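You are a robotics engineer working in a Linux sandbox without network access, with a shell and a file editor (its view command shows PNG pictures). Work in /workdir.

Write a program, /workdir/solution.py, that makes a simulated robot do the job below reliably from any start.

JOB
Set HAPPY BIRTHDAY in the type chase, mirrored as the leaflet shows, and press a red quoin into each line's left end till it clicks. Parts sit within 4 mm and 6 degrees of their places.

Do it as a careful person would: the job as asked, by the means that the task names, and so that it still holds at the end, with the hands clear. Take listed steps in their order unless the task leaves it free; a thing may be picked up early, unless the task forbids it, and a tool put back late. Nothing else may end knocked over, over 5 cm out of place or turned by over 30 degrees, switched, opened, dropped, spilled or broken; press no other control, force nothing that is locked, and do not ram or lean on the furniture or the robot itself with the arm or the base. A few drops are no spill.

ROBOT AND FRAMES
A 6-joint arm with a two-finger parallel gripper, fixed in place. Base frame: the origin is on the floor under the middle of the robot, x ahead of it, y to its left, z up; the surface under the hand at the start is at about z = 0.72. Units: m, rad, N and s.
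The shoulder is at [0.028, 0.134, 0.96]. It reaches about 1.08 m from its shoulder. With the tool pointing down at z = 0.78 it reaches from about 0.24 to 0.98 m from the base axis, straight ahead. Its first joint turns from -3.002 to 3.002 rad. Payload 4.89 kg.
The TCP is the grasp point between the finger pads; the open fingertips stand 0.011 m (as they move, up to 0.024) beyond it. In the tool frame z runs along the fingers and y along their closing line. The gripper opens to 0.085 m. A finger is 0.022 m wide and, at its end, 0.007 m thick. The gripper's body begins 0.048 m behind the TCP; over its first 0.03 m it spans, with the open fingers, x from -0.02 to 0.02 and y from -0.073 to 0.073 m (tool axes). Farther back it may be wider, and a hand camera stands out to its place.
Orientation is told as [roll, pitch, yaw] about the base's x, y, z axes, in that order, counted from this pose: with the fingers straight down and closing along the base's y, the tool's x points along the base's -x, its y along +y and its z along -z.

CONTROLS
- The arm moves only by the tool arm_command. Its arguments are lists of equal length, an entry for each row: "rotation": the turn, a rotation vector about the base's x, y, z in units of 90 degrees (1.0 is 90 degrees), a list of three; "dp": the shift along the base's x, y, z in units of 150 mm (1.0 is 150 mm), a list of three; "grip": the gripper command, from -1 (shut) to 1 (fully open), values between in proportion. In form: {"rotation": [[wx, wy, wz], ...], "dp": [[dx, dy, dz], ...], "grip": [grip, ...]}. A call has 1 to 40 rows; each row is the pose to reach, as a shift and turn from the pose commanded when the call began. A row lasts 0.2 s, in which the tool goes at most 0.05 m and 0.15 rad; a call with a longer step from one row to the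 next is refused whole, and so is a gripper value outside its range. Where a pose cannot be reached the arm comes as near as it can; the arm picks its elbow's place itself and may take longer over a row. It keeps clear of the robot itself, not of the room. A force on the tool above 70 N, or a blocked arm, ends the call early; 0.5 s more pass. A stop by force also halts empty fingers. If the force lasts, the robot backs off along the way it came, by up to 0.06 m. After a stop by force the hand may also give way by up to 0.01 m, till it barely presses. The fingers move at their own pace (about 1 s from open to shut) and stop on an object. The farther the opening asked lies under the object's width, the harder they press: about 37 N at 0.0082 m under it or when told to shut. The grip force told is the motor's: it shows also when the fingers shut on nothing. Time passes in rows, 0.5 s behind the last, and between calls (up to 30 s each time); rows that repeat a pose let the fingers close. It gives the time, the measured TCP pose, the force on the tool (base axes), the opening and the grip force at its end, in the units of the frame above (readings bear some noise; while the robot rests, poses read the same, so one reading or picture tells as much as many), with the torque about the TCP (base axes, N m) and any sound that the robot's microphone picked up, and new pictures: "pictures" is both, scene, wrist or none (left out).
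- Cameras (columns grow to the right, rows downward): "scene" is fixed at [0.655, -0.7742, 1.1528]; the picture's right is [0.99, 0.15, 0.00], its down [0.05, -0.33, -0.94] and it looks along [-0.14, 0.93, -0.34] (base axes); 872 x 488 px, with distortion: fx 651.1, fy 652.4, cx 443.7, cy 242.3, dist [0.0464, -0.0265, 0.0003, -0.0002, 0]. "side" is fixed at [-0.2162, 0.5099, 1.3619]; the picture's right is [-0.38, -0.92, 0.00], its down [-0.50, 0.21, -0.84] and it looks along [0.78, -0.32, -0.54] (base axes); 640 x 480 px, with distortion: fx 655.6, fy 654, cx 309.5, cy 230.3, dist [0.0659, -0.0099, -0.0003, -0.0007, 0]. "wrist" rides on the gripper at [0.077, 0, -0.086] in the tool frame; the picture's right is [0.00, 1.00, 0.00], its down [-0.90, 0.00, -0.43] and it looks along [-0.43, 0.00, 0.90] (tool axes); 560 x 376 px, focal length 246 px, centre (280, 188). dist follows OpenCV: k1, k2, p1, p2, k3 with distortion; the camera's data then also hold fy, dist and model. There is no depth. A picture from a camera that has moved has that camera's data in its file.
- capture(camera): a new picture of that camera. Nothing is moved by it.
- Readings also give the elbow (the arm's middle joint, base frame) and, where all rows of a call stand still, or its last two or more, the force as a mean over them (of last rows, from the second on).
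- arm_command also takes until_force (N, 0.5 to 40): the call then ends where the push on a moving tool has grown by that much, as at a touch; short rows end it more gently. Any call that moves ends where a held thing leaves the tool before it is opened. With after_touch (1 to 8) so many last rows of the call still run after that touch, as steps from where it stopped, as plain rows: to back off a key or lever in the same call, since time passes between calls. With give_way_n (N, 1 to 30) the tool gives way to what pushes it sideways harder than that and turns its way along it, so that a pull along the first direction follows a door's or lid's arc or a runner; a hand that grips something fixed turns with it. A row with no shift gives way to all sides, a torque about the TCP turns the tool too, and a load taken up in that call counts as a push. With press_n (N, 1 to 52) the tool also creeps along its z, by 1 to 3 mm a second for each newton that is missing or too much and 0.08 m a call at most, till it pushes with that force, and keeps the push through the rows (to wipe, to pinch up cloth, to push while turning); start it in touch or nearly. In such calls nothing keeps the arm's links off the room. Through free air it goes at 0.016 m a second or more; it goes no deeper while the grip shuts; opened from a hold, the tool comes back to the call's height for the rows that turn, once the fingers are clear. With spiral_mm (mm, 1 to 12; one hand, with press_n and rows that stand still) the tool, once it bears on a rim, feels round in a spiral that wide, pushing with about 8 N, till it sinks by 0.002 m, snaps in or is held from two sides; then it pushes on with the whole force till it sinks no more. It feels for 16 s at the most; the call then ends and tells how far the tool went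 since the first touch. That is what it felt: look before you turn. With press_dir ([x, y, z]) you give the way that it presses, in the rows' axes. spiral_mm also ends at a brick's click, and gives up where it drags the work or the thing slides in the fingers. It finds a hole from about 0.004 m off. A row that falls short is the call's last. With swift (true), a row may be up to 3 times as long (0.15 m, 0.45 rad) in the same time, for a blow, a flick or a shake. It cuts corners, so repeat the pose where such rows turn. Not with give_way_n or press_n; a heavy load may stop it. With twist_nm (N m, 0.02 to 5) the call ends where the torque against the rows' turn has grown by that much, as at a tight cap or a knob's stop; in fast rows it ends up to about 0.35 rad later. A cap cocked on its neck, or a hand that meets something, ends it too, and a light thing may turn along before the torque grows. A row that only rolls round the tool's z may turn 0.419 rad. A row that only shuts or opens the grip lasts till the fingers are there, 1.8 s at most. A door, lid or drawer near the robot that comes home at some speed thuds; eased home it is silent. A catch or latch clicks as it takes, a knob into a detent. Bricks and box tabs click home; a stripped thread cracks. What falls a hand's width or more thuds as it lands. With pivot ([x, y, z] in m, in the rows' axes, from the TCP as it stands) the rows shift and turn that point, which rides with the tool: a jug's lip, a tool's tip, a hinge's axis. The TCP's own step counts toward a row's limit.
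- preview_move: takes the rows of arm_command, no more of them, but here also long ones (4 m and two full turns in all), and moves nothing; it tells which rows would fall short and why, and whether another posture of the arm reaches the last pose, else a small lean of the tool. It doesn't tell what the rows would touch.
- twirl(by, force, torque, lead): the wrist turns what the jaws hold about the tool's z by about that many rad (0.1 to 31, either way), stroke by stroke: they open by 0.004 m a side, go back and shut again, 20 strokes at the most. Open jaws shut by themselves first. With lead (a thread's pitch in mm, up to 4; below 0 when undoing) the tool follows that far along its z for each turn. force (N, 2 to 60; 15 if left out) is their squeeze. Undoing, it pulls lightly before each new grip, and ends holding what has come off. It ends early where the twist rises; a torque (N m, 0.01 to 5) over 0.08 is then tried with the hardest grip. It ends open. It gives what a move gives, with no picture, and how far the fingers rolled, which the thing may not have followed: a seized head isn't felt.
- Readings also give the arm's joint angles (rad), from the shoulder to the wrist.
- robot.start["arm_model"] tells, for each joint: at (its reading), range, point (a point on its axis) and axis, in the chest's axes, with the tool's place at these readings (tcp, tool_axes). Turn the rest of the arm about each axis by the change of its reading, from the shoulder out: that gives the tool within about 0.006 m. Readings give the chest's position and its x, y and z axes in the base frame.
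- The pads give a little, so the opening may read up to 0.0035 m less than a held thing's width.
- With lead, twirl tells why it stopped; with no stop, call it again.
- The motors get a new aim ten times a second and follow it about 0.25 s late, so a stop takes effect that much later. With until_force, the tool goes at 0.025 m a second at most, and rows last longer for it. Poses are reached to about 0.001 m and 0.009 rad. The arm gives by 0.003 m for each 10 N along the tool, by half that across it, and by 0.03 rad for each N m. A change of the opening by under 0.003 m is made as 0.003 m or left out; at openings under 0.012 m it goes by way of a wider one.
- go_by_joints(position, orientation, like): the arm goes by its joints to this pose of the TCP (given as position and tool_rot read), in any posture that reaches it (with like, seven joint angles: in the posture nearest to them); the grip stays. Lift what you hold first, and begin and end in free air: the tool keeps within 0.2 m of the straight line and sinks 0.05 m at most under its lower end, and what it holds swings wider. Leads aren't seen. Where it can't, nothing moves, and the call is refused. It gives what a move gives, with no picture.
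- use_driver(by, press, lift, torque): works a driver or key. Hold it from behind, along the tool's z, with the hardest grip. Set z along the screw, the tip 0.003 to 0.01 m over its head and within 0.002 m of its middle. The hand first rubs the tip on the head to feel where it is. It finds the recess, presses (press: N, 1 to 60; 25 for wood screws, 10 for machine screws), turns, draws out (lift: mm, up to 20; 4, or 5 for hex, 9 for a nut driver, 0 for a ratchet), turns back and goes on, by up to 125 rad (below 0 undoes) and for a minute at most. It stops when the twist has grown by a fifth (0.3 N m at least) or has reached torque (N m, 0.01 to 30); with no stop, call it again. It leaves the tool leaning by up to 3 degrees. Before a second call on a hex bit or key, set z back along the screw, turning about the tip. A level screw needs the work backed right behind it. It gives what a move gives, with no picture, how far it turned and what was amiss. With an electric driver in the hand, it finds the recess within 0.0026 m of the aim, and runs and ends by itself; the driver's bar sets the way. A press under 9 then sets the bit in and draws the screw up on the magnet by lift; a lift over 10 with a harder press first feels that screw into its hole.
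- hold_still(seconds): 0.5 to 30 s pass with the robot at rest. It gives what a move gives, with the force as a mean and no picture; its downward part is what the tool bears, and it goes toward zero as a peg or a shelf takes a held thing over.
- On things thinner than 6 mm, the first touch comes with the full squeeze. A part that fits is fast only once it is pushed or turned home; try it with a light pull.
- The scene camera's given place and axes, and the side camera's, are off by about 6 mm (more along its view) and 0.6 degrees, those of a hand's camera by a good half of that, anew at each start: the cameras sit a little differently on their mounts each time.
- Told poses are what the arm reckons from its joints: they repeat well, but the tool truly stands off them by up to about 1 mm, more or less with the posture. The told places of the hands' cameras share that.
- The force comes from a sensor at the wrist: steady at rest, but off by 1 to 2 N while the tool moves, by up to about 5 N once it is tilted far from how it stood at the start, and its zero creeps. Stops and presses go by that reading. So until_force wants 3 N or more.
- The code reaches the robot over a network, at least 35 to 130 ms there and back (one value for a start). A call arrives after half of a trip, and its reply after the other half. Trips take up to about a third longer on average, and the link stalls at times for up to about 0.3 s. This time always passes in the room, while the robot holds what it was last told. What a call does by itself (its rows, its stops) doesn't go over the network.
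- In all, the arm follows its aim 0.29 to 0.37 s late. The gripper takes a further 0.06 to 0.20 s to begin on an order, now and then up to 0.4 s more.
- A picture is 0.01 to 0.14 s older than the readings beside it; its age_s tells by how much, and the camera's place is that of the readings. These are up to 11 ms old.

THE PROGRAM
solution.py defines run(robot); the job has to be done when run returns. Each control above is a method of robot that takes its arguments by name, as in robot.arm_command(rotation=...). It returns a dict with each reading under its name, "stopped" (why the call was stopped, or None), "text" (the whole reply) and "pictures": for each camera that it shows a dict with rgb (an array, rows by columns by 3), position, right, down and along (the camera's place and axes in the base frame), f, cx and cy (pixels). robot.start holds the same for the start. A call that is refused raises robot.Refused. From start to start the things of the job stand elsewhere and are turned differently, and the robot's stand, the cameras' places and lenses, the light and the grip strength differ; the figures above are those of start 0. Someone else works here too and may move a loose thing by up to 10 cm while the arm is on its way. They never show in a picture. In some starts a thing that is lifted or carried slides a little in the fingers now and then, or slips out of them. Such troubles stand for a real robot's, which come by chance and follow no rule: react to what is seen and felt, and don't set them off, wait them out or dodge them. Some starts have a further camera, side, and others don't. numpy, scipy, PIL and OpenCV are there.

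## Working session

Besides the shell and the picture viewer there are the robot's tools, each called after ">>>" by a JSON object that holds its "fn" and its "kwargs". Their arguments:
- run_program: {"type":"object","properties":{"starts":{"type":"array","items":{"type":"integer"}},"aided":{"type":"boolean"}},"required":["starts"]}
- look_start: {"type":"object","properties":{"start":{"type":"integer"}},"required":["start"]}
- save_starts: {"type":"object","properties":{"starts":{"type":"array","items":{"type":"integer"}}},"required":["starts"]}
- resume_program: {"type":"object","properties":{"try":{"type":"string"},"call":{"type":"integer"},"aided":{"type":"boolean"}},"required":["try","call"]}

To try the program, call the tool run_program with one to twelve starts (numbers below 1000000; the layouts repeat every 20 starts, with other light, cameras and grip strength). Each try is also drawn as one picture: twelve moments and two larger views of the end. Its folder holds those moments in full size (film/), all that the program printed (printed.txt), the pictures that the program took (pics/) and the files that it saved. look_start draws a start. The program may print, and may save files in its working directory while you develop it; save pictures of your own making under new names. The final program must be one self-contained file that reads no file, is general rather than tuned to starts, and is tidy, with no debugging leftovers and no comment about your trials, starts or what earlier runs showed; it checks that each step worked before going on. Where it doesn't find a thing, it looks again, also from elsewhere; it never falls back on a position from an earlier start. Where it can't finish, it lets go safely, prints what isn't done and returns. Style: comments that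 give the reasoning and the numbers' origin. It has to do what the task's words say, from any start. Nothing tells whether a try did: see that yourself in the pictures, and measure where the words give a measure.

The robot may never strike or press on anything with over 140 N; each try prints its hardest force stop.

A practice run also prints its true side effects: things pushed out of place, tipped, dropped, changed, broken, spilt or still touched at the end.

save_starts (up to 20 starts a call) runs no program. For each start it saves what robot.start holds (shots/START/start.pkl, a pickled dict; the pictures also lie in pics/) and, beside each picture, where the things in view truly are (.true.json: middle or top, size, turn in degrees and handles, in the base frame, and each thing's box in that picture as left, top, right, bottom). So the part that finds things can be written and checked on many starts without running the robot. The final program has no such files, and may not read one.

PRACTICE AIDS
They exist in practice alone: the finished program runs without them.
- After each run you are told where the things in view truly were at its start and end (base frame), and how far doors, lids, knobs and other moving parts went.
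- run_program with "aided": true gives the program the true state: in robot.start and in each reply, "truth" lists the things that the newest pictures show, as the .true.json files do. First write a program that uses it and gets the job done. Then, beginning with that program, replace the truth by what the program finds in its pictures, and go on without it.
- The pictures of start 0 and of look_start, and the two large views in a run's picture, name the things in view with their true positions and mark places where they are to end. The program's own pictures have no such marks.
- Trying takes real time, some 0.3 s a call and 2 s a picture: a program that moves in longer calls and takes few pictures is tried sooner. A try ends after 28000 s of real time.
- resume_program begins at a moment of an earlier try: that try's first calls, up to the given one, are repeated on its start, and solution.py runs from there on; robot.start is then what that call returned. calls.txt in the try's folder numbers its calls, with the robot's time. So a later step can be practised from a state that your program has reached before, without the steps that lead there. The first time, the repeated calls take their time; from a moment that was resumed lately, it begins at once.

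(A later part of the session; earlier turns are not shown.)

View /workdir/w/m.png

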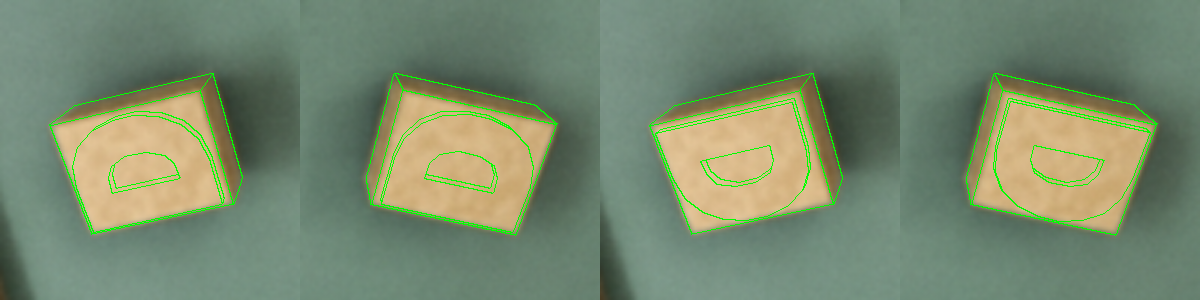

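```bash
cd /workdir && wc -l src/*.py && cat w/build.sh && cat src/a_head.py src/b_view.py
```

```text
  128 src/a_head.py
  101 src/b_view.py
  261 src/c_site.py
  193 src/d_part.py
  201 src/e_find.py
  130 src/f_arm.py
   81 src/g_hold.py
  520 src/h_job.py
 1615 total
cd /workdir; if [ "$1" = final ]; then cat src/*.py > solution.py; elif [ "$1" = stress ]; then cat src/*.py w/dev.py w/stress.py > solution.py; else cat src/*.py w/dev.py > solution.py; fi; python -m py_compile solution.py && wc -l solution.py
"""Set HAPPY BIRTHDAY, mirrored, in the type chase and lock both lines with the red quoins.

The chase is found in the start pictures and then serves as the target that calibrates the hand
camera. The parts are found by laying a drawn model of each over the hand camera's pictures. A part
that is tilted, lies on its side, is hemmed in or is at the edge of the reach is first put down
upright on a free spot. Every part is looked at before it is taken, in the hand, and once it is set.
Units are m, rad and N; a pose is a 4 x 4 matrix in the base frame.
"""
import functools
import itertools

import cv2
import numpy as np
from scipy.optimize import least_squares
from scipy.spatial.transform import Rotation

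# ------------------------------------------------------------------------------------------------
# The kit. Sizes were measured in rectified close-ups, heights by touch.
# Chase frame: origin in the middle of the frame's top, x toward the brass marks (the lines' right
# ends), y toward the upper line. A part's frame: origin in the middle of its underside, y toward
# the letter's head, z out of its face. A set part has the axes of the chase.
# ------------------------------------------------------------------------------------------------
TABLE_GUESS = 0.72              # from the task; only used until the chase has been touched
STAND_RADIUS = 0.21             # takes in the corners of the robot's own stand
BOARD_THICK = 0.009
CHASE_HEIGHT = 0.015
CHASE_HALF = np.array([0.1266, 0.0646])
CHANNEL_DEPTH = 0.010
CHANNEL_END = 0.1115            # the channels run from -x to +x of this
BODY = 0.036                    # every part's size across the line
SHOULDER = 0.020                # height of a block's wooden body
FACE = 0.0233                   # height of a letter's raised face
WIDTH = {"A": 0.0295, "B": 0.0255, "D": 0.0275, "H": 0.028, "I": 0.013, "P": 0.0243, "R": 0.0262,
         "T": 0.0235, "Y": 0.027, "spacer": 0.0332, "quoin": 0.020}
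PLAIN_HEIGHT = {"spacer": 0.0187, "quoin": 0.020}
CHAMFER = {"letter": (0.001, 0.001), "spacer": (0.002, 0.002), "quoin": (0.002, 0.003)}    # round the foot: in, up
QUOIN_TRAVEL = 0.0015           # a quoin stands this far over the channel's floor till it clicks
# The leaflet's steps 2 and 3: each line's y and its parts from the right end leftward.
LINES = ((0.0308, ("spacer", "H", "A", "P", "P", "Y", "spacer")), (-0.0308, tuple("BIRTHDAY")))
# Outlines of the mirrored faces, then of their holes, as x y pairs in mm.
GLYPHS = {
    "A": ("-13.2 -16 -5.4 -16 -4.3 -11.3 4.3 -11.3 5.4 -16 13.2 -16 4.7 16 -4.7 16",
          "-2.7 -4.3 0 7.5 2.7 -4.3"),
    "B": ("11.3 -16 11.3 16 -3.5 16 -7.3 15 -9.7 12.5 -10.7 8.5 -10.2 4.5 -8.8 2 -6.9 0.6 -9.3 -1 "
          "-10.8 -3.5 -11.3 -7.5 -10.5 -11.8 -8 -14.8 -4 -16",
          "3.6 3.4 -1.5 3.4 -3 4.7 -3 7.7 -1.5 9 3.6 9", "3.6 -8.7 -2 -8.7 -3.6 -7.3 -3.6 -4.4 -2 -3 3.6 -3"),
    "D": ("12.2 -16 12.2 16 1 16 -4 15 -8 12.3 -10.8 7.8 -12.2 2.5 -12.2 -2.5 -10.8 -8 -8 -12.4 -4 -15 1 -16",
          "4.1 -8.4 0.5 -8.2 -2.2 -6.5 -3.8 -2.5 -3.8 2.5 -2.2 6.5 0.5 8.2 4.1 8.4"),
    "H": ("-12.6 -16 -4.4 -16 -4.4 -3.9 4.4 -3.9 4.4 -16 12.6 -16 12.6 16 4.4 16 4.4 3.9 -4.4 3.9 -4.4 16 -12.6 16",),
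    "I": ("-5 -16 5 -16 5 16 -5 16",),
    "P": ("10.6 -16 10.6 16 -2.5 16 -6.5 14.7 -9.4 11.3 -10.6 7 -10.6 3.5 -9.4 -1 -6.5 -4.3 -2.5 -5.6 2.8 -5.6 2.8 -16",
          "2.8 1.7 -1 1.7 -2.6 3.3 -2.6 6.8 -1 8.4 2.8 8.4"),
    "R": ("11.6 -16 11.6 16 -3 16 -7 14.8 -9.8 11.5 -10.8 7 -10.2 2.5 -8.7 -0.5 -6.5 -2.5 -11.6 -16 -3.5 -16 "
          "0.7 -4.2 3.8 -4.2 3.8 -16", "3.8 3 -1.3 3 -3 4.5 -3 7.4 -1.3 8.9 3.8 8.9"),
    "T": ("-3.3 -16 3.3 -16 3.3 7.7 10.2 7.7 10.2 16 -10.2 16 -10.2 7.7 -3.3 7.7",),
    "Y": ("-3.6 -16 3.6 -16 3.6 -3.3 11.9 16 4.3 16 0 6.2 -4.3 16 -11.9 16 -3.6 -3.3",),
}
OUTLINES = {kind: [np.array(ring.split(), float).reshape(-1, 2) / 1000 for ring in rings]
            for kind, rings in GLYPHS.items()}

# ------------------------------------------------------------------------------------------------
# Geometry
# ------------------------------------------------------------------------------------------------
UP = np.array([0.0, 0.0, 1.0])
DOWNWARD = np.diag([-1.0, 1.0, -1.0])       # the tool's axes at roll = pitch = yaw = 0
AXES = np.vstack([np.eye(3), -np.eye(3)])
CORNERS = np.array(list(itertools.product((0, 1), repeat=3)), float)


def pose(position=(0, 0, 0), rotvec=(0, 0, 0)):
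    result = np.eye(4)
    result[:3, :3] = Rotation.from_rotvec(rotvec).as_matrix()
    result[:3, 3] = position
    return result


def flat(position, yaw):
    return pose(position, (0, 0, yaw))


def carry(frame, points):
    """Points given in a frame, told in the frame that this one is given in."""
    return np.asarray(points) @ frame[:3, :3].T + frame[:3, 3]


def shifted(frame, shift):
    return pose(shift) @ frame


def turned(frame, rotvec, pivot):
    return pose(pivot, rotvec) @ pose(-np.asarray(pivot)) @ frame


def rotvec_of(matrix):
    return Rotation.from_matrix(matrix[:3, :3]).as_rotvec()


def yaw_of(frame):
    return np.arctan2(frame[1, 0], frame[0, 0])


def wrap(angle, period=2 * np.pi):
    return (angle + period / 2) % period - period / 2


def unit(vector):
    return vector / np.linalg.norm(vector, axis=-1, keepdims=True)


def norm(vector):
    return np.linalg.norm(vector, axis=-1)


def lean_of(direction, start=-UP):
    """The shortest turn that takes `start` to this direction."""
    axis = np.cross(start, direction)
    return axis * np.arctan2(norm(axis), start @ direction) / max(norm(axis), 1e-9)


def box_points(low, high, spacing):
    steps = [np.linspace(a, b, int(np.ceil((b - a) / spacing)) + 1) for a, b in zip(low, high)]
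    return np.stack(np.meshgrid(*steps), -1).reshape(-1, 3)


def box_corners(low, high):
    return np.asarray(low) + CORNERS * np.subtract(high, low)


# ------------------------------------------------------------------------------------------------
# The gripper's shape, in the tool frame
# ------------------------------------------------------------------------------------------------
FULL_OPENING = 0.085
FINGER_HALF = 0.011
CAMERA_PLACE = np.array([0.077, 0, -0.086])


def fingertip(opening):
    """How far the tips stand beyond the TCP: they swing on 57 mm links, from 24 mm shut to 11 open."""
    return np.sqrt(0.05715 ** 2 - (opening / 2 - 0.006) ** 2) - 0.0328


def finger_boxes(opening):
    """Tip, shank and linkage of both fingers, as (low, high) corners."""
    inner, tip = opening / 2, fingertip(opening)
    boxes = []
    for side in (-1, 1):
        for half, outer, start, end in ((FINGER_HALF, inner + 0.0075, tip - 0.018, tip),
                                        (FINGER_HALF, inner + 0.014, tip - 0.038, tip - 0.018),
                                        (0.015, inner + 0.030, -0.048, tip - 0.034)):
            y = sorted((side * inner, side * outer))
            boxes.append(((-half, y[0], start), (half, y[1], end)))
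    return boxes


# ------------------------------------------------------------------------------------------------
# Pictures
# ------------------------------------------------------------------------------------------------
class View:
    """A picture with its camera. For the hand camera, `tool` and `opening` tell where the fingers are."""

    def __init__(self, picture, mount=np.zeros(6), tool=None, opening=FULL_OPENING):
        self.rgb = picture["rgb"].astype(np.float32)
        self.size = np.array(self.rgb.shape[1::-1])
        self.focal = np.array([picture["f"], picture.get("fy", picture["f"])])
        self.centre = np.array([picture["cx"], picture["cy"]]) - 0.5
        self.distortion = picture.get("dist")
        axes = np.array([picture["right"], picture["down"], picture["along"]]).T
        # Counted from the tool's reading, the hand camera's place is in the frame that moves are made in.
        self.told = pose(picture["position"] if tool is None else carry(tool, CAMERA_PLACE), rotvec_of(axes))
        self.tool, self.opening = tool, opening
        self.remount(mount)

    def remount(self, mount):
        """Apply the calibration: a shift and a turn of the camera in its own axes."""
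        self.frame = self.told @ pose(mount[:3], mount[3:])
        self.eye = self.frame[:3, 3]
        self._clear = None

    def project(self, points):
        local = (points - self.eye) @ self.frame[:3, :3]
        plane = local[..., :2] / np.maximum(local[..., 2:], 1e-3)
        if self.distortion is not None:
            r2 = np.minimum((plane ** 2).sum(-1, keepdims=True), 1.0)
            plane = plane * (1 + self.distortion[0] * r2 + self.distortion[1] * r2 ** 2)
        return np.clip(plane * self.focal + self.centre, -5000, 5000)

    def lift(self, pixel, height):
        """The point at this height that a pixel of the hand camera shows."""
        ray = self.frame[:3, :3] @ np.append((pixel - self.centre) / self.focal, 1)
        return self.eye + ray * (height - self.eye[2]) / min(ray[2], -1e-3)

    @property
    def clear(self):
        """1 where the gripper doesn't hide the scene."""
        if self._clear is None:
            mask = np.ones(self.rgb.shape[:2], np.uint8)
            if self.tool is not None:
                for low, high in finger_boxes(self.opening) + [((-0.022, -0.075, -0.06), (0.022, 0.075, -0.04))]:
                    hull = cv2.convexHull(self.project(carry(self.tool, box_corners(low, high))).astype(np.int32))
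                    cv2.fillConvexPoly(mask, hull, 0)
            self._clear = cv2.erode(mask, np.ones((5, 5), np.uint8)).astype(np.float32)
        return self._clear

    def shows(self, points):
        """The share of these points that is in the picture and not behind the gripper."""
        return float(sample(self.clear, self.project(points)[None], 0).mean())


def sample(image, pixels, outside=np.nan):
    pixels = pixels.astype(np.float32)
    return cv2.remap(image, pixels[..., 0], pixels[..., 1], cv2.INTER_LINEAR,
                     borderMode=cv2.BORDER_CONSTANT, borderValue=(outside,) * 4)


def edge_field(image, step):
    """Edges as vectors at twice their direction's angle, so that the contrast's sign drops out.

    The length nears 1 where the image changes by well over `step` from one pixel to the next.
    """
    slope = (cv2.Sobel(image, -1, 1, 0) + 1j * cv2.Sobel(image, -1, 0, 1)) / 8
    field = (slope ** 2).reshape(*image.shape[:2], -1).sum(-1)
    field /= np.abs(field) + step ** 2
    return np.dstack([field.real, field.imag]).astype(np.float32)


def blur(image, sigma):
    return cv2.GaussianBlur(image, (0, 0), sigma) if sigma > 0 else image
```

```bash
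cd /workdir && cat src/c_site.py src/d_part.py
```

```text
# ------------------------------------------------------------------------------------------------
# The chase
# ------------------------------------------------------------------------------------------------
def yellowness(rgb):
    return (rgb[..., 0] - rgb[..., 2]) / (rgb.sum(-1) + 30)


def spot_chase(view, centre, radius, cell):
    """The best match for a grey rectangle in a ring of wood: a score from 0 to 1, and its pose."""
    steps = np.arange(-int(radius / cell), int(radius / cell) + 1) * cell
    grid = np.stack(np.broadcast_arrays(steps[None], steps[:, None], 0.0), -1)
    wood = np.clip(yellowness(view.rgb) / 0.12, 0, 1)       # the board reads about 0.12, steel below 0
    best = (-np.inf, None)
    for yaw in np.radians(np.arange(0, 180, 3)):
        points = carry(flat(centre, yaw), grid)
        plan = sample(wood, view.project(points), 0.5)

        def mean(x, y, width, depth):
            boxed = cv2.blur(plan, (round(width / cell), round(depth / cell)))
            return np.roll(boxed, (-round(y / cell), -round(x / cell)), (0, 1))

        quarters = list(itertools.product((-1, 1), repeat=2))
        ring = [mean(0.145 * x, 0, 0.02, 0.12) for x in (-1, 1)]
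        ring += [mean(0.06 * x, 0.082 * y, 0.12, 0.02) for x, y in quarters]
        inner = [mean(0.06 * x, 0.03 * y, 0.12, 0.06) for x, y in quarters]
        score = (np.min(ring, 0) + np.mean(ring, 0) - np.max(inner, 0) - np.mean(inner, 0)) / 2
        peak = np.unravel_index(score.argmax(), score.shape)
        if score[peak] > best[0]:
            best = (score[peak], flat(points[peak], yaw))
    return best


def chase_rim():
    """Points along the outer edge of the chase's top, and the outward direction at each."""
    points, outward = [], []
    for axis, side in itertools.product((0, 1), (-1, 1)):
        for share in np.linspace(-0.93, 0.93, 28 if axis else 14):
            points.append(np.append(CHASE_HALF * ((share, side) if axis else (side, share)), 0))
            outward.append(side * np.eye(3)[axis])
    return np.array(points), np.array(outward)


RIM, RIM_OUTWARD = chase_rim()


def find_rim(view, chase, reach, clear):
    """Where steel turns to wood within `reach` px of the rim: which points, their pixels and normals."""
    points, outward = carry(chase, RIM), RIM_OUTWARD @ chase[:3, :3].T
    pixels = view.project(points)
    along = unit(view.project(points + 1e-4 * np.cross(UP, outward)) - pixels + 1e-9)
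    across = along[:, ::-1] * [1, -1]
    across *= np.sign(((view.project(points + 1e-4 * outward) - pixels) * across).sum(1, keepdims=True))
    offsets = np.arange(-reach - 1, reach + 1.1, 0.25)
    lines = pixels[:, None] + offsets[:, None] * across[:, None]
    profile = np.mean([sample(view.rgb[..., 0] - view.rgb[..., 2], lines + k * along[:, None], 0)
                       for k in range(-2, 3)], 0)
    rise = profile[:, 8:] - profile[:, :-8]
    weight = np.maximum(rise - 0.5 * rise.max(1, keepdims=True), 0) + 1e-9
    found = pixels + across * ((weight * offsets[4:-4]).sum(1) / weight.sum(1))[:, None]
    # An outer wall that faces the camera mirrors the board and makes the edge vague.
    usable = (rise.max(1) > 15) & (sample(clear, lines, 0).min(1) > 0.99) & (((view.eye - points) * outward).sum(1) < 0)
    return usable, found[usable], across[usable]


def fit_chase(views, chase, mount=None, reaches=(14, 8, 4, 2.5, 2.5), doubt=0.01, parts=()):
    """Fit the chase's place to its rim and, if a mount is given, the camera's mount along with it.

    Gives the chase, the mount and the number of rim points per picture that fit within 1 px.
    """
    clears = [view.clear * (1 - covered(parts, view)) for view in views]
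    # Pulls toward the first guess, as weak as the doubt in it is large, settle what the pictures leave
    # open. The task puts the mount's error at about 4 mm and 0.006 rad; a rim point scatters by 0.3 px.
    spread = np.array([doubt, doubt, 3 * doubt] + ([] if mount is None else [0.004] * 3 + [0.006] * 3))
    values = np.zeros(3) if mount is None else np.r_[0, 0, 0, mount]

    def apply(values):
        if mount is not None:
            for view in views:
                view.remount(values[3:])
        return chase @ flat((values[0], values[1], 0), values[2])

    def errors(values):
        points = carry(apply(values), RIM)
        return np.concatenate([((view.project(points[usable]) - found) * across).sum(1)
                               for view, (usable, found, across) in zip(views, rims)] + [0.3 * values / spread])

    for reach in reaches:
        current = apply(values)
        rims = [find_rim(view, current, reach, clear) for view, clear in zip(views, clears)]
        values = least_squares(errors, values, loss="soft_l1", f_scale=0.3, x_scale=1e-3).x
    support = (np.abs(errors(values)[:-len(values)]) < 1).sum() / len(views)
    return apply(values), values[3:], support


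def facing_marks(chase, views):
    """The chase's pose with x toward the end that bears the two brass triangles."""
    def brass(side):
        marks = carry(chase, [(side * 0.1195, y, 0) for y, _ in LINES])
        return np.mean([sample(yellowness(view.rgb), view.project(marks)[None], 0).mean()
                        for view in views if view.shows(marks) > 0.99] or [0])

    return chase if brass(1) > brass(-1) else chase @ flat((0, 0, 0), np.pi)


# ------------------------------------------------------------------------------------------------
# Colours
# ------------------------------------------------------------------------------------------------
# Means and spreads of (redness, yellowness, lightness) in log units. They are counted from the
# board's colour, which cancels the light and the camera's cast. Taken from labelled pictures.
COLOURS = {
    "board": (((0, 0.005, -0.03), (0.018, 0.045, 0.15)), ((0, 0.06, -0.33), (0.022, 0.055, 0.18))),
    "table": (((-0.24, -0.10, -0.27), (0.04, 0.035, 0.2)), ((-0.26, -0.08, -0.8), (0.06, 0.06, 0.35))),
    "steel": (((0.01, -0.27, -0.4), (0.03, 0.05, 0.5)),),
    "wall": (((-0.03, 0.08, -0.9), (0.08, 0.14, 0.35)),),           # the board's and the chase's sides
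    "other": (((0.01, -0.17, -0.3), (0.03, 0.04, 0.5)), ((-0.23, 0.44, -0.35), (0.06, 0.1, 0.3))),
    "ink": (((0.11, -0.32, -0.85), (0.055, 0.07, 0.4)), ((0.06, -0.1, -1.5), (0.08, 0.15, 0.35))),
    "lit wood": (((-0.01, 0.07, -0.1), (0.028, 0.075, 0.25)),),
    "dim wood": (((0, 0.25, -0.58), (0.045, 0.075, 0.24)),),
    "spacer": (((0.17, -0.07, -0.58), (0.04, 0.1, 0.25)), ((0.16, 0.19, -1.35), (0.06, 0.08, 0.3))),
    "quoin": (((0.68, -0.12, -0.6), (0.22, 0.17, 0.45)),),
}


def shades(rgb):
    logs = np.log(blur(rgb, 0.7) + 12)
    return logs @ np.array([[1, 0, 1 / 3], [-1.55, 1, 1 / 3], [0.55, -1, 1 / 3]], np.float32)


def likelihood(shade, name):
    """The density of a colour class, with wide tails for noise and mixed pixels."""
    return np.mean([(1 + (((shade - np.float32(mean)) / np.float32(spread)) ** 2).sum(-1) / 8) ** -5.5 / np.prod(spread)
                    for mean, spread in COLOURS[name]], 0).astype(np.float32)


# ------------------------------------------------------------------------------------------------
# The work top
# ------------------------------------------------------------------------------------------------
class Site:
    """What stays put: the chase, the board, and a map of other things such as the leaflet."""
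    CELL = 0.003
    EXTENT = (0.63, 0.51)       # half the map's size, about the chase

    def __init__(self, chase, views):
        self.frame = self.chase = chase
        self.board_z = chase[2, 3] - CHASE_HEIGHT
        self.table_z = self.board_z - BOARD_THICK
        x, y = (np.arange(-extent, extent, self.CELL) for extent in self.EXTENT)
        self.grid = carry(chase, np.stack(np.broadcast_arrays(x[None], y[:, None], 0.0), -1))
        self.behind = np.broadcast_to(y[:, None], self.grid.shape[:2])
        ring = carry(chase, RIM + 0.022 * RIM_OUTWARD - CHASE_HEIGHT * UP)
        self.white = np.nanmedian(np.vstack([sample(self.masked(view, shades(view.rgb)), view.project(ring)[None])[0]
                                             for view in views]), 0)
        self.bare = np.zeros(self.behind.shape, bool)
        # Till the pictures tell better, the leaflet may stand anywhere from 0.15 m behind the chase's middle.
        self.board, self.board_half = shifted(chase, -CHASE_HEIGHT * UP), np.array(self.EXTENT)
        self.raise_obstacles((self.behind > 0.15).astype(np.uint8), np.zeros(self.behind.shape, np.uint8))

    @staticmethod
    def masked(view, image):
        return np.where(view.clear.reshape(view.clear.shape + (1,) * (image.ndim - 2)) > 0, image, np.nan).astype(np.float32)

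    def plan(self, view, image, height):
        """An image as it lies on the map at this height; NaN where the view doesn't show it."""
        return sample(self.masked(view, image), view.project(self.grid * [1, 1, 0] + height * UP))

    def in_the_open(self, view, height):
        """For each cell at this height, whether the view has the table or the board behind it."""
        cells = self.grid * [1, 1, 0] + height * UP
        behind = view.eye + (cells - view.eye) * (view.eye[2] - self.table_z) / (view.eye[2] - height)
        return (self.foreign == 0) & (self.look_up(self.foreign, behind, 1) == 0)

    def look_up(self, chart, points, outside):
        cells = ((points - self.frame[:3, 3]) @ self.frame[:3, :2] + self.EXTENT) / self.CELL
        return sample(chart, cells.reshape(-1, *cells.shape[-2:]), outside).reshape(points.shape[:-1])

    def square(self, size):
        return np.ones((round(size / self.CELL) | 1,) * 2, np.uint8)

    def chart(self, views):
        """Find the board's outline, and take all that is neither board nor table for an obstacle."""
        seen = {"board": [], "table": [], "cloth": []}
        for view in views:
            shade = shades(view.rgb) - self.white
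            rest = likelihood(shade, "dim wood") + likelihood(shade, "other") + 5
            seen["board"].append(self.plan(view, likelihood(shade, "board") > rest, self.board_z))
            seen["table"].append(self.plan(view, likelihood(shade, "table") > rest, self.table_z))
            seen["cloth"].append(self.plan(view, (shade[..., 0] < -0.12) & (shade[..., 1] > 0.25), self.table_z + 0.015))
        votes = {name: np.nansum(plans, 0) / np.maximum(np.isfinite(plans).sum(0), 1) for name, plans in seen.items()}
        under_chase = outside_by(self.frame, CHASE_HALF + 0.012, self.grid) < 0
        wood = cv2.morphologyEx(((votes["board"] > 0.45) | under_chase).astype(np.uint8), cv2.MORPH_OPEN, self.square(0.027))
        pieces = cv2.connectedComponents(wood)[1]
        points = self.grid[pieces == pieces[under_chase][0]][:, :2]
        middle, size, angle = cv2.minAreaRect(points.astype(np.float32))
        self.board = flat((*middle, self.board_z), np.radians(angle))
        self.board_half = np.array(size) / 2

        self.bare |= (np.nan_to_num(seen["table"]).max(0) > 0.7) | (self.off_board(self.grid) < 0.004)
        self.bare &= (outside_by(self.frame, self.EXTENT, self.grid) < -0.06) & (norm(self.grid[..., :2]) > STAND_RADIUS)
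        # What is thinner than 60 mm is a loose part; those are kept clear of by their models.
        foreign = cv2.morphologyEx((~self.bare).astype(np.uint8), cv2.MORPH_OPEN, self.square(0.06))
        cloth = cv2.morphologyEx((votes["cloth"] > 0.4).astype(np.uint8), cv2.MORPH_CLOSE, self.square(0.09))
        self.raise_obstacles(foreign, cv2.dilate(cloth, self.square(0.03)))

    def raise_obstacles(self, foreign, cloth):
        """The folded cloth is 25 mm high and the tray 55. The leaflet leans back, rising 1.9 mm in each."""
        inward = cv2.distanceTransform(foreign * (1 - cloth) * (self.behind > 0.1), cv2.DIST_L2, 5) * self.CELL
        rise = np.where(cloth > 0, 0.025, np.clip(1.9 * inward, 0.055, 0.28))
        self.foreign, self.heights = foreign, (self.table_z + foreign * rise).astype(np.float32)

    def off_board(self, points):
        return outside_by(self.board, self.board_half, points)

    def over_chase(self, points):
        return outside_by(self.chase, CHASE_HALF, points) < 0

    def floor(self, points):
        """The height of the table, the board or the chase under these points; their edges count 2 mm wider."""
        x, y = np.abs((points - self.chase[:3, 3]) @ self.chase[:3, :2]).T
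        in_channel = (x < CHANNEL_END - 0.002) & (np.abs(y - LINES[0][0]) < BODY / 2 - 0.002)
        return np.where(outside_by(self.chase, CHASE_HALF, points) < 0.002, self.chase[2, 3] - CHANNEL_DEPTH * in_channel,
                        np.where(self.off_board(points) < 0.002, self.board_z, self.table_z))

    def ground(self, points):
        return np.maximum(self.floor(points), self.look_up(self.heights, points, self.table_z))

    def evidence(self, view):
        """For each pixel, from -1 to 1: how much likelier wood, ink, spacer and quoin are than what lies behind.

        The last two channels hold the edges, which are all that tells a block's lit side from the board.
        """
        def region(frame, half, z, grow):
            mask = np.zeros(view.rgb.shape[:2], np.uint8)
            corners = np.array([(1, 1), (-1, 1), (-1, -1), (1, -1), (1, 1)]) * (half + grow)
            edge = np.linspace(corners[:-1], corners[1:], 20, axis=1).reshape(-1, 2)
            points = carry(frame, np.c_[edge, np.full(len(edge), z)])
            points = points[(points - view.eye) @ view.frame[:3, 2] > 0.03]
            if len(points) > 2:
                cv2.fillConvexPoly(mask, cv2.convexHull(view.project(points).astype(np.int32)), 1)
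            return mask.astype(np.float32)

        shade = shades(view.rgb) - self.white
        board, board_core = (region(self.board, self.board_half, 0, grow) for grow in (0.005, -0.005))
        steel, steel_core = (region(self.chase, CHASE_HALF, 0, grow) for grow in (0.002, -0.002))
        walls = np.maximum(np.maximum(board, region(self.board, self.board_half, -BOARD_THICK, 0.005)) - board_core,
                           np.maximum(steel, region(self.chase, CHASE_HALF, -CHASE_HEIGHT, 0.003)) - steel_core)
        behind = (board * (1 - steel_core) * likelihood(shade, "board") + steel * likelihood(shade, "steel")
                  + (1 - board_core) * (likelihood(shade, "table") + 0.2 * likelihood(shade, "other"))
                  + walls * likelihood(shade, "wall"))
        floor = 3       # the density of colours that fit no class
        # A block's lit top may look just like the board, so that colour hardly speaks against it.
        wood = np.max([likelihood(shade, "lit wood"), likelihood(shade, "dim wood"), 0.8 * likelihood(shade, "board")], 0)
        materials = np.dstack([wood] + [likelihood(shade, name) for name in ("ink", "spacer", "quoin")])
        odds = np.clip(np.log((materials + floor) / (behind[..., None] + floor)) / 3, -1, 1)
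        return np.dstack([odds, edge_field(shade, 0.035)]) * view.clear[..., None]      # the grain stays under 0.02


def outside_by(frame, half, points):
    """How far points lie outside a rectangle, seen from above; below 0 within it."""
    return (np.abs((points - frame[:3, 3]) @ frame[:3, :2]) - half).max(-1)


# ------------------------------------------------------------------------------------------------
# Parts: a drawn model, fitted to pictures
# ------------------------------------------------------------------------------------------------
# Labels in a drawing: 0 is the background, then come the body's underside, its top, its four sides, the
# four chamfers round its foot, and the letter.
FACETS = ([[0, 1, 2, 3], [8, 9, 10, 11]]
          + [[ring + k, ring + (k + 1) % 4, ring + 4 + (k + 1) % 4, ring + 4 + k] for ring in (4, 0) for k in range(4)])
GLYPH_WALL, GLYPH_FACE = 11, 12
FINE = 4                            # drawings are made this much finer than the picture


@functools.lru_cache(maxsize=None)
def body_shape(kind, sunk):
    """The corners of a part's body in three rings from the foot up, and each facet's plane."""
    inset, rise = CHAMFER.get(kind, CHAMFER["letter"])
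    square = np.array([(1, -1), (1, 1), (-1, 1), (-1, -1)])
    half = np.array([WIDTH[kind], BODY]) / 2
    rings = ((inset, 0), (0, rise), (0, PLAIN_HEIGHT.get(kind, SHOULDER)))
    corners = np.vstack([np.c_[square * (half - less), np.full(4, z)] for less, z in rings])
    facets = corners[FACETS]
    normals = np.cross(facets[:, 1] - facets[:, 0], facets[:, 2] - facets[:, 0])
    normals[0] *= -1
    return np.maximum(corners, (-1, -1, sunk)), normals, (normals * facets[:, 0]).sum(1)


class Part:
    def __init__(self, kind, frame, sunk=0):
        """`sunk` is how much of its height a channel hides."""
        self.kind, self.frame, self.sunk = kind, frame, sunk
        self.letter = kind in OUTLINES
        self.width = WIDTH[kind]
        body = PLAIN_HEIGHT.get(kind, SHOULDER)
        self.low = np.array([-self.width / 2, -BODY / 2, 0])
        self.high = np.array([self.width / 2, BODY / 2, body])
        self.height = FACE if self.letter else body
        self.seen_closely = False

    def at(self, frame):
        return Part(self.kind, frame, self.sunk)

    @property
    def middle(self):
        return carry(self.frame, (self.low + self.high) / 2)

    @property
    def corners(self):
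        return carry(self.frame, box_corners(self.low, (*self.high[:2], self.height)))

    @property
    def tilt(self):
        return np.arccos(np.clip(self.frame[2, 2], -1, 1))

    @property
    def upper_axis(self):
        """The one of its own six directions that points up most."""
        return AXES[(AXES @ self.frame[2, :3]).argmax()]

    @property
    def upright(self):
        return self.upper_axis[2] > 0.5

    def draw(self, view, origin, size, fine=FINE):
        """The labels of what the camera sees of the part, in a window of its picture."""
        canvas = np.zeros((size[1] * fine, size[0] * fine), np.uint8)
        eye = (view.eye - self.frame[:3, 3]) @ self.frame[:3, :3]

        def pixels(points):         # with four bits behind the point, as OpenCV takes them
            return np.rint(((view.project(carry(self.frame, points)) - origin + 0.5) * fine - 0.5) * 16).astype(np.int32)

        def draw_body():
            corners, normals, offsets = body_shape(self.kind, self.sunk)
            corners = pixels(corners)
            for k in np.flatnonzero(normals @ eye > offsets):
                if k < 6 or not self.sunk:
                    cv2.fillConvexPoly(canvas, corners[FACETS[k]], int(k) + 1, shift=4)

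        def draw_glyph():           # its walls as a stack of slices
            rings = OUTLINES[self.kind]
            ends = np.cumsum([len(ring) for ring in rings])[:-1]
            outline = np.vstack(rings)
            foot, face = (pixels(np.c_[outline, np.full(len(outline), z)]) for z in (SHOULDER, FACE))
            for share in np.linspace(0, 1, 5):
                label = GLYPH_FACE if share == 1 and eye[2] > FACE else GLYPH_WALL
                cv2.fillPoly(canvas, np.split((foot + share * (face - foot)).astype(np.int32), ends), label, shift=4)

        if self.letter and eye[2] <= SHOULDER:
            draw_glyph()
        draw_body()
        if self.letter and eye[2] > SHOULDER:
            draw_glyph()
        return canvas

    def window(self, view, margin):
        """Origin and size of the picture's window round the part, or None if little of it is in view."""
        pixels = view.project(self.corners)
        origin = np.maximum(np.floor(pixels.min(0)) - margin, 0).astype(int)
        size = np.minimum(np.ceil(pixels.max(0)) + margin, view.size).astype(int) - origin
        return (origin, size) if size.min() > 2 * margin else None


def crop(image, origin, size):
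    return image[origin[1]:origin[1] + size[1], origin[0]:origin[0] + size[0]]


class Overlay:
    """A part's drawing laid over one picture, in the colours that suit the picture best.

    Light, glare and colour cast vary, so each side's colour is solved for, and the background is
    continued inward from around the part. Only the places of the edges say where the part is.
    Rival guesses widen the area, so that all are judged on the same pixels.
    """
    LENS_BLUR = 0.8     # px

    def __init__(self, part, view, window, smoothing, rivals=()):
        self.view, self.window = view, window
        self.sigma = np.hypot(self.LENS_BLUR, smoothing)
        raw = crop(view.rgb, *window)
        clear = crop(view.clear, *window)
        self.seen = blur(raw * clear[..., None], smoothing) / (blur(clear, smoothing)[..., None] + 1e-6)
        canvas = part.draw(view, *window)
        labels = [k for k in range(1, GLYPH_FACE + 1) if (canvas == k).any()]
        cover = np.stack([self.shrink((canvas == k).astype(np.float32), 0) for k in labels or [1]], -1)
        inside = cover.sum(-1) > 0.02
        for rival in rivals:
            inside |= rival.draw(view, *window, 1) > 0
        around = clear * (1 - cv2.dilate(inside.astype(np.float32), np.ones((3, 3), np.uint8)))
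        self.background = ((blur(raw * around[..., None], 2) + 1e-3 * blur(raw * around[..., None], 8))
                           / (blur(around, 2) + 1e-3 * blur(around, 8) + 1e-9)[..., None])
        reach = 2 * int(self.sigma + 2) + 1
        self.used = (cv2.dilate(inside.astype(np.uint8), np.ones((reach, reach), np.uint8)) * clear) > 0
        cover = blur(cover, self.sigma).reshape(cover.shape)[self.used].astype(float)
        target = self.seen[self.used] - (1 - cover.sum(1, keepdims=True)) * self.background[self.used]
        mean = raw[inside].mean(0) if inside.any() else np.zeros(3)
        colours = mean + np.linalg.solve(cover.T @ cover + 2 * np.eye(cover.shape[1]),
                                         cover.T @ (target - cover.sum(1, keepdims=True) * mean))
        self.palette = np.tile(np.append(mean, 1), (GLYPH_FACE + 1, 1)).astype(np.float32)
        self.palette[labels or [1], :3] = colours
        self.palette[0] = 0
        self.error = target - cover @ colours

    def shrink(self, fine, sigma):
        return blur(cv2.resize(fine, tuple(self.window[1]), interpolation=cv2.INTER_AREA), sigma)

    def paint(self, part):
        painted = self.shrink(self.palette.take(part.draw(self.view, *self.window), axis=0), self.sigma)[self.used]
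        return painted[:, :3] + (1 - painted[:, 3:]) * self.background[self.used]


def moved(part, step):
    """The part after a shift and a turn about its middle, given as six numbers in the base's axes."""
    return part.at(shifted(turned(part.frame, step[3:], part.middle), step[:3]))


SLIDING = np.eye(6)[[0, 1, 5]]      # the ways in which a part that lies flat can move
FREE = np.eye(6)


def fit_part(part, views, freedoms, smoothings=(2.5, 2.5, 1.2, 1.2, 0, 0)):
    """Gauss-Newton from blurred to sharp; pixels that are off by much more than 25 levels count less."""
    for smoothing in smoothings:
        normal, gradient = np.zeros((len(freedoms),) * 2), np.zeros(len(freedoms))
        probes = freedoms * np.repeat([0.0005, 0.0005 / 0.015], 3)      # each moves the edges by about 0.5 mm
        for view in views:
            window = part.window(view, 8)
            if window is None:
                continue
            overlay = Overlay(part, view, window, smoothing)
            slopes = np.array([(overlay.paint(moved(part, probe)) - overlay.paint(moved(part, -probe))) / 2
                               for probe in probes]).reshape(len(probes), -1)
            weights = np.repeat(1 / (1 + (norm(overlay.error) / 25) ** 2), 3)
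            normal += (slopes * weights) @ slopes.T
            gradient += (slopes * weights) @ overlay.error.ravel()
        step = np.linalg.solve(normal + (1e-3 * np.trace(normal) / len(normal) + 1) * np.eye(len(normal)), gradient)
        # Solving for the colours soaks up part of every error, so the steps come out short.
        part = moved(part, np.clip(1.5 * step, -10, 10) @ probes)
    return part


def misfits(rivals, views, cost=lambda error: np.minimum(norm(error), 60)):
    """How far each of these guesses at one part is from the pictures: the mean cost of a pixel's error."""
    windows = [(view, rivals[0].window(view, 14)) for view in views]
    return np.array([np.concatenate([cost(Overlay(part, view, window, 0, rivals).error) for view, window in windows
                                     if window is not None] + [[60]]).mean() for part in rivals])


def covered(parts, view):
    """1 where the picture shows one of these parts."""
    mask = np.zeros(view.rgb.shape[:2], np.uint8)
    for part in parts:
        mask |= part.draw(view, np.zeros(2), view.size, 1)
    return cv2.dilate((mask > 0).astype(np.float32), np.ones((5, 5), np.uint8))
```

```bash
cd /workdir && cat src/e_find.py
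```

```text
# ------------------------------------------------------------------------------------------------
# Finding parts. Each view carries the site's evidence for the materials; a guess at a part scores
# the evidence under its drawing.
# ------------------------------------------------------------------------------------------------
RESTS = [pose(rotvec=np.multiply(turn, np.pi / 2))      # face up, on either side, on either end, face down
         for turn in ((0, 0, 0), (0, 1, 0), (0, -1, 0), (1, 0, 0), (-1, 0, 0), (2, 0, 0))]
STILL = np.zeros((1, 3))
MATERIALS, EDGES = (1, 0), (0, 1)                       # weights for a match on these alone
SYMMETRIC = ("H", "I", "spacer", "quoin")               # the same after a half turn


def centred(kind, orientation, middle):
    part = Part(kind, orientation)
    return part.at(shifted(orientation, middle - part.middle))


def lattice(across, upward, step):
    x, z = (np.arange(-round(reach / step), round(reach / step) + 1) * step for reach in (across, upward))
    return np.array(list(itertools.product(x, x, z)))


def match(part, views, shifts=STILL, weights=(1, 1)):
    """The part after the best of these shifts, its score, and the score that a perfect match would have.

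    The weights are those of the materials and of the edges.
    """
    material = [0, 1] if part.letter else [2, 2] if part.kind == "spacer" else [3, 3]
    # By label: the share of the body's and of the face's material, and a grey that makes each border an edge.
    palette = np.float32([(0, 0, 0)] + [(1, 0, grey) for grey in (3, 3, 1, 2, 1, 2, 3, 3, 3, 3)] + [(0, 1, 4)] * 2)
    scores, full, middle, corners = np.zeros(len(shifts)), 1e-9, part.middle, part.corners
    for view in views:
        pixels = view.project(corners)
        origin = np.floor(pixels.min(0)).astype(int) - 3
        size = np.minimum(np.ceil(pixels.max(0)).astype(int) + 4 - origin, 250)
        drawing = cv2.resize(palette.take(part.draw(view, origin, size, 2), axis=0), tuple(size), interpolation=cv2.INTER_AREA)
        drawing = np.dstack([drawing[..., :2], edge_field(drawing[..., 2], 0.2)])
        template = drawing * np.repeat(np.float32(weights), 2)
        offsets = view.project(middle + shifts) - view.project(middle)
        margin = min(int(np.abs(offsets).max()) + 1, 100)
        patch = cv2.warpAffine(view.evidence, np.float32(np.c_[np.eye(2), margin - origin]), tuple(size + 2 * margin),
                               flags=cv2.INTER_NEAREST)[..., material + [4, 5]]
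        scores += sample(cv2.matchTemplate(patch, template, cv2.TM_CCORR), offsets[None] + margin, 0)[0]
        full += (template * drawing).sum() * view.shows(corners)
    return part.at(shifted(part.frame, shifts[scores.argmax()])), scores.max(), full


def best_views(views, point):
    """The three nearest views that show the space round a point."""
    around = point + box_corners(np.full(3, -0.015), np.full(3, 0.015))
    merit = [view.shows(around) ** 2 / norm(view.eye - point) for view in views]
    return [views[k] for k in np.argsort(merit)[::-1][:3] if merit[k] > 0.5]


def climb(part, views):
    """Turn and shift a guess for as long as that raises its score."""
    shifts = lattice(0.003, 0.003, 0.001)
    part, score, _ = match(part, views, shifts)
    for angle in (0.25, 0.1):
        for _ in range(4):
            better, high, _ = max((match(moved(part, np.r_[0, 0, 0, angle * axis]), views, shifts) for axis in AXES),
                                  key=lambda found: found[1])
            if high <= score:
                break
            part, score = better, high
    return part, score


def ranked(guesses, views, shifts):
    return [found[0] for found in sorted((match(guess, views, shifts) for guess in guesses), key=lambda found: -found[1])]


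def named(part, views, kinds, freedoms):
    """With the part's place and tilt known, let the kinds and their turns compete on the pictures."""
    turns = np.pi * np.vstack([STILL, UP / 2] if part.kind == "spacer" else [STILL, UP] if part.tilt < 0.8 else [STILL, np.eye(3)])
    guesses = [centred(kind, part.frame @ pose(rotvec=turn), part.middle) for kind in kinds for turn in turns
               if (kind in OUTLINES) == part.letter and not (kind in SYMMETRIC and turn[2] > 3)]
    rivals = ranked(guesses, views, lattice(0.003, 0 if part.upright else 0.003, 0.001))
    rivals = [fit_part(guess, views, freedoms, (1.5, 1.2, 0)) for guess in rivals[:4]
              if part.letter or guess.kind == rivals[0].kind]
    return rivals[np.argmin(misfits(rivals, views))]


def identify(point, views, kinds):
    """The kind and pose of the part near a point that two or more views show."""
    def all_round(kind, rest, step):
        return [centred(kind, flat((0, 0, 0), yaw) @ rest, point)
                for yaw in np.radians(np.arange(0, 180 if kind in SYMMETRIC and rest[2, 2] > 0.9 else 360, step))]

    def best_of(guesses, across, upward):
        climbed = [climb(guess, views) for guess in ranked(guesses, views[:2], lattice(across, upward, 0.0015))[:3]]
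        return max(climbed, key=lambda found: found[1])

    part, score = best_of([guess for kind in kinds for guess in all_round(kind, RESTS[0], 15)], 0.009, 0.006)
    if match(part, views, STILL, MATERIALS)[1] < 0.7 * within_reach(part, views):
        # A block that hides its face shows little but its width: the narrowest and the widest stand for all.
        letters = sorted(set(kinds) & set(OUTLINES), key=WIDTH.get)
        stand_ins = sorted(set(letters[:1] + letters[-1:]) | set(kinds) - set(letters))
        lying, high = best_of([guess for kind in stand_ins for rest in RESTS[1:] for guess in all_round(kind, rest, 12)],
                              0.018, 0.009)
        part = lying if high > score else part
    return part


def within_reach(part, views):
    """The score that the part would have if every pixel of it were of the likeliest material there."""
    return sum((np.maximum(view.evidence[..., :4].max(-1), 0) * covered([part], view)).sum() for view in views)


def right_way_up(part, views, site):
    """A plain part looks nearly alike in several poses. Close pictures tell them apart by the chamfer round its foot."""
    if part.letter:
        return part
    turns = np.arange(0, 2 * np.pi, np.pi if part.kind == "spacer" else np.pi / 2)
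    poses = sorted((centred(part.kind, part.frame @ pose(rotvec=(0, turn, 0)), part.middle) for turn in turns),
                   key=lambda guess: guess.tilt)
    if poses[0].tilt > 0.01 or not close_to(views, part) or site.over_chase(part.middle):
        return poses[0]
    poses = [fit_part(guess, views, SLIDING, (1.2, 0, 0)) for guess in poses]
    # Red minus green shows a quoin's outline and leaves out its shadow. Its true pose costs a quarter less than the next.
    costs = misfits(poses, views, lambda error: (error ** 2).sum(1) + 9 * (error[:, 0] - error[:, 1]) ** 2)
    return poses[costs.argmin() if costs.min() < 0.9 * costs[0] else 0]


def close_to(views, part):
    return norm(views[1].eye - part.middle) < 0.25


def levelled(part, views, site):
    """If the part lies about flat, the same part fitted as lying just so. Only an edge can tilt it a little."""
    lean = lean_of(UP, part.frame[:3, :3] @ part.upper_axis)
    level = moved(part, np.r_[0, 0, 0, lean])
    floors = site.floor(level.middle + 0.75 * (level.corners - level.middle))
    drop = min(floors - level.corners[:, 2].min(), key=abs)
    if norm(lean) > (0.1 if np.ptp(floors) else 0.2) or abs(drop) > 0.005:
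        return part
    return fit_part(level.at(shifted(level.frame, drop * UP)), views, SLIDING, (1.2, 0, 0))


def plausible(part, views):
    """Whether every view shows the part's edges there, and its materials account for most of what is seen."""
    edges, materials = (np.array([match(part, [view], STILL, weights)[1:] for view in views]) for weights in (EDGES, MATERIALS))
    score, area = materials.sum(0)
    # Parts show over half of their drawn edges; shadows and the table's rim under a third in some view.
    return ((edges[:, 0] > 0.2 * edges[:, 1]).all() and edges[:, 0].sum() > 0.4 * edges[:, 1].sum()
            and score > 0.6 * within_reach(part, views) - 0.15 * area)


def detect(site, views, fixed, guesses, kinds, centre, radius):
    """The loose parts. Within the circle, guesses are tried on the views and new parts are sought."""
    def blank(parts):
        for view in views:
            view.evidence = view.evidence * (1 - covered(parts, view))[..., None]

    def settle(guess, near):
        part = named(fit_part(guess, near, FREE), near, kinds, FREE)
        part = right_way_up(levelled(part, near, site), near, site)
        part.seen_closely = close_to(near, part)
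        # It has to rest on something: on the work top, or on the type in the chase.
        gap = part.corners[:, 2].min() - site.floor(part.corners).max()
        rests = -0.02 < gap < 0.008 + FACE * site.over_chase(part.middle) and site.look_up(site.foreign, part.corners, 1).mean() < 0.6
        return [part] if rests and plausible(part, near) else []

    for view in views:
        view.evidence = site.evidence(view)
    blank(fixed)
    found = []
    for guess in guesses:
        near = best_views(views, guess.middle)
        if len(near) < 2 or norm((guess.middle - centre)[:2]) > radius:
            found.append(guess)
        elif match(guess, near, lattice(0.004, 0, 0.002))[1] > 0:
            # A distant look that agrees with an earlier close one adds nothing to it.
            found += [guess if guess.seen_closely > part.seen_closely and norm(part.middle - guess.middle) < 0.003 else part
                      for part in settle(guess, near)]
    blank(found)

    for point in glimpses(site, views, centre, radius, 2, 0.015):
        near = best_views(views, point)
        new = settle(identify(point, near, kinds), near) if len(near) > 1 else []
        found += new
        blank(new)
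    return found


def glimpses(site, views, centre, radius, least, apart):
    """Points in the circle where evidence heaps up in at least so many views, the strongest at the time first."""
    height = site.board_z + 0.01
    wanted = norm((site.grid - centre)[..., :2]) < radius
    # The leaflet shows parts too, and the floor may have the colour of wood.
    opens = [site.in_the_open(view, height) for view in views]
    for _ in range(40):
        plans = [site.plan(view, np.maximum(view.evidence[..., :4].max(-1), 0), height) * open_ for view, open_ in zip(views, opens)]
        counts = np.isfinite(plans).sum(0)
        heap = blur((np.nansum(plans, 0) / np.maximum(counts, least)).astype(np.float32), 0.008 / site.CELL) * wanted * (counts >= least)
        if heap.max() < 0.1:        # a part heaps up 0.3 to 1, one that hides its face on the board 0.15
            return
        point = np.append(site.grid[np.unravel_index(heap.argmax(), heap.shape)][:2], height)
        wanted &= norm((site.grid - point)[..., :2]) > apart
        yield point
```

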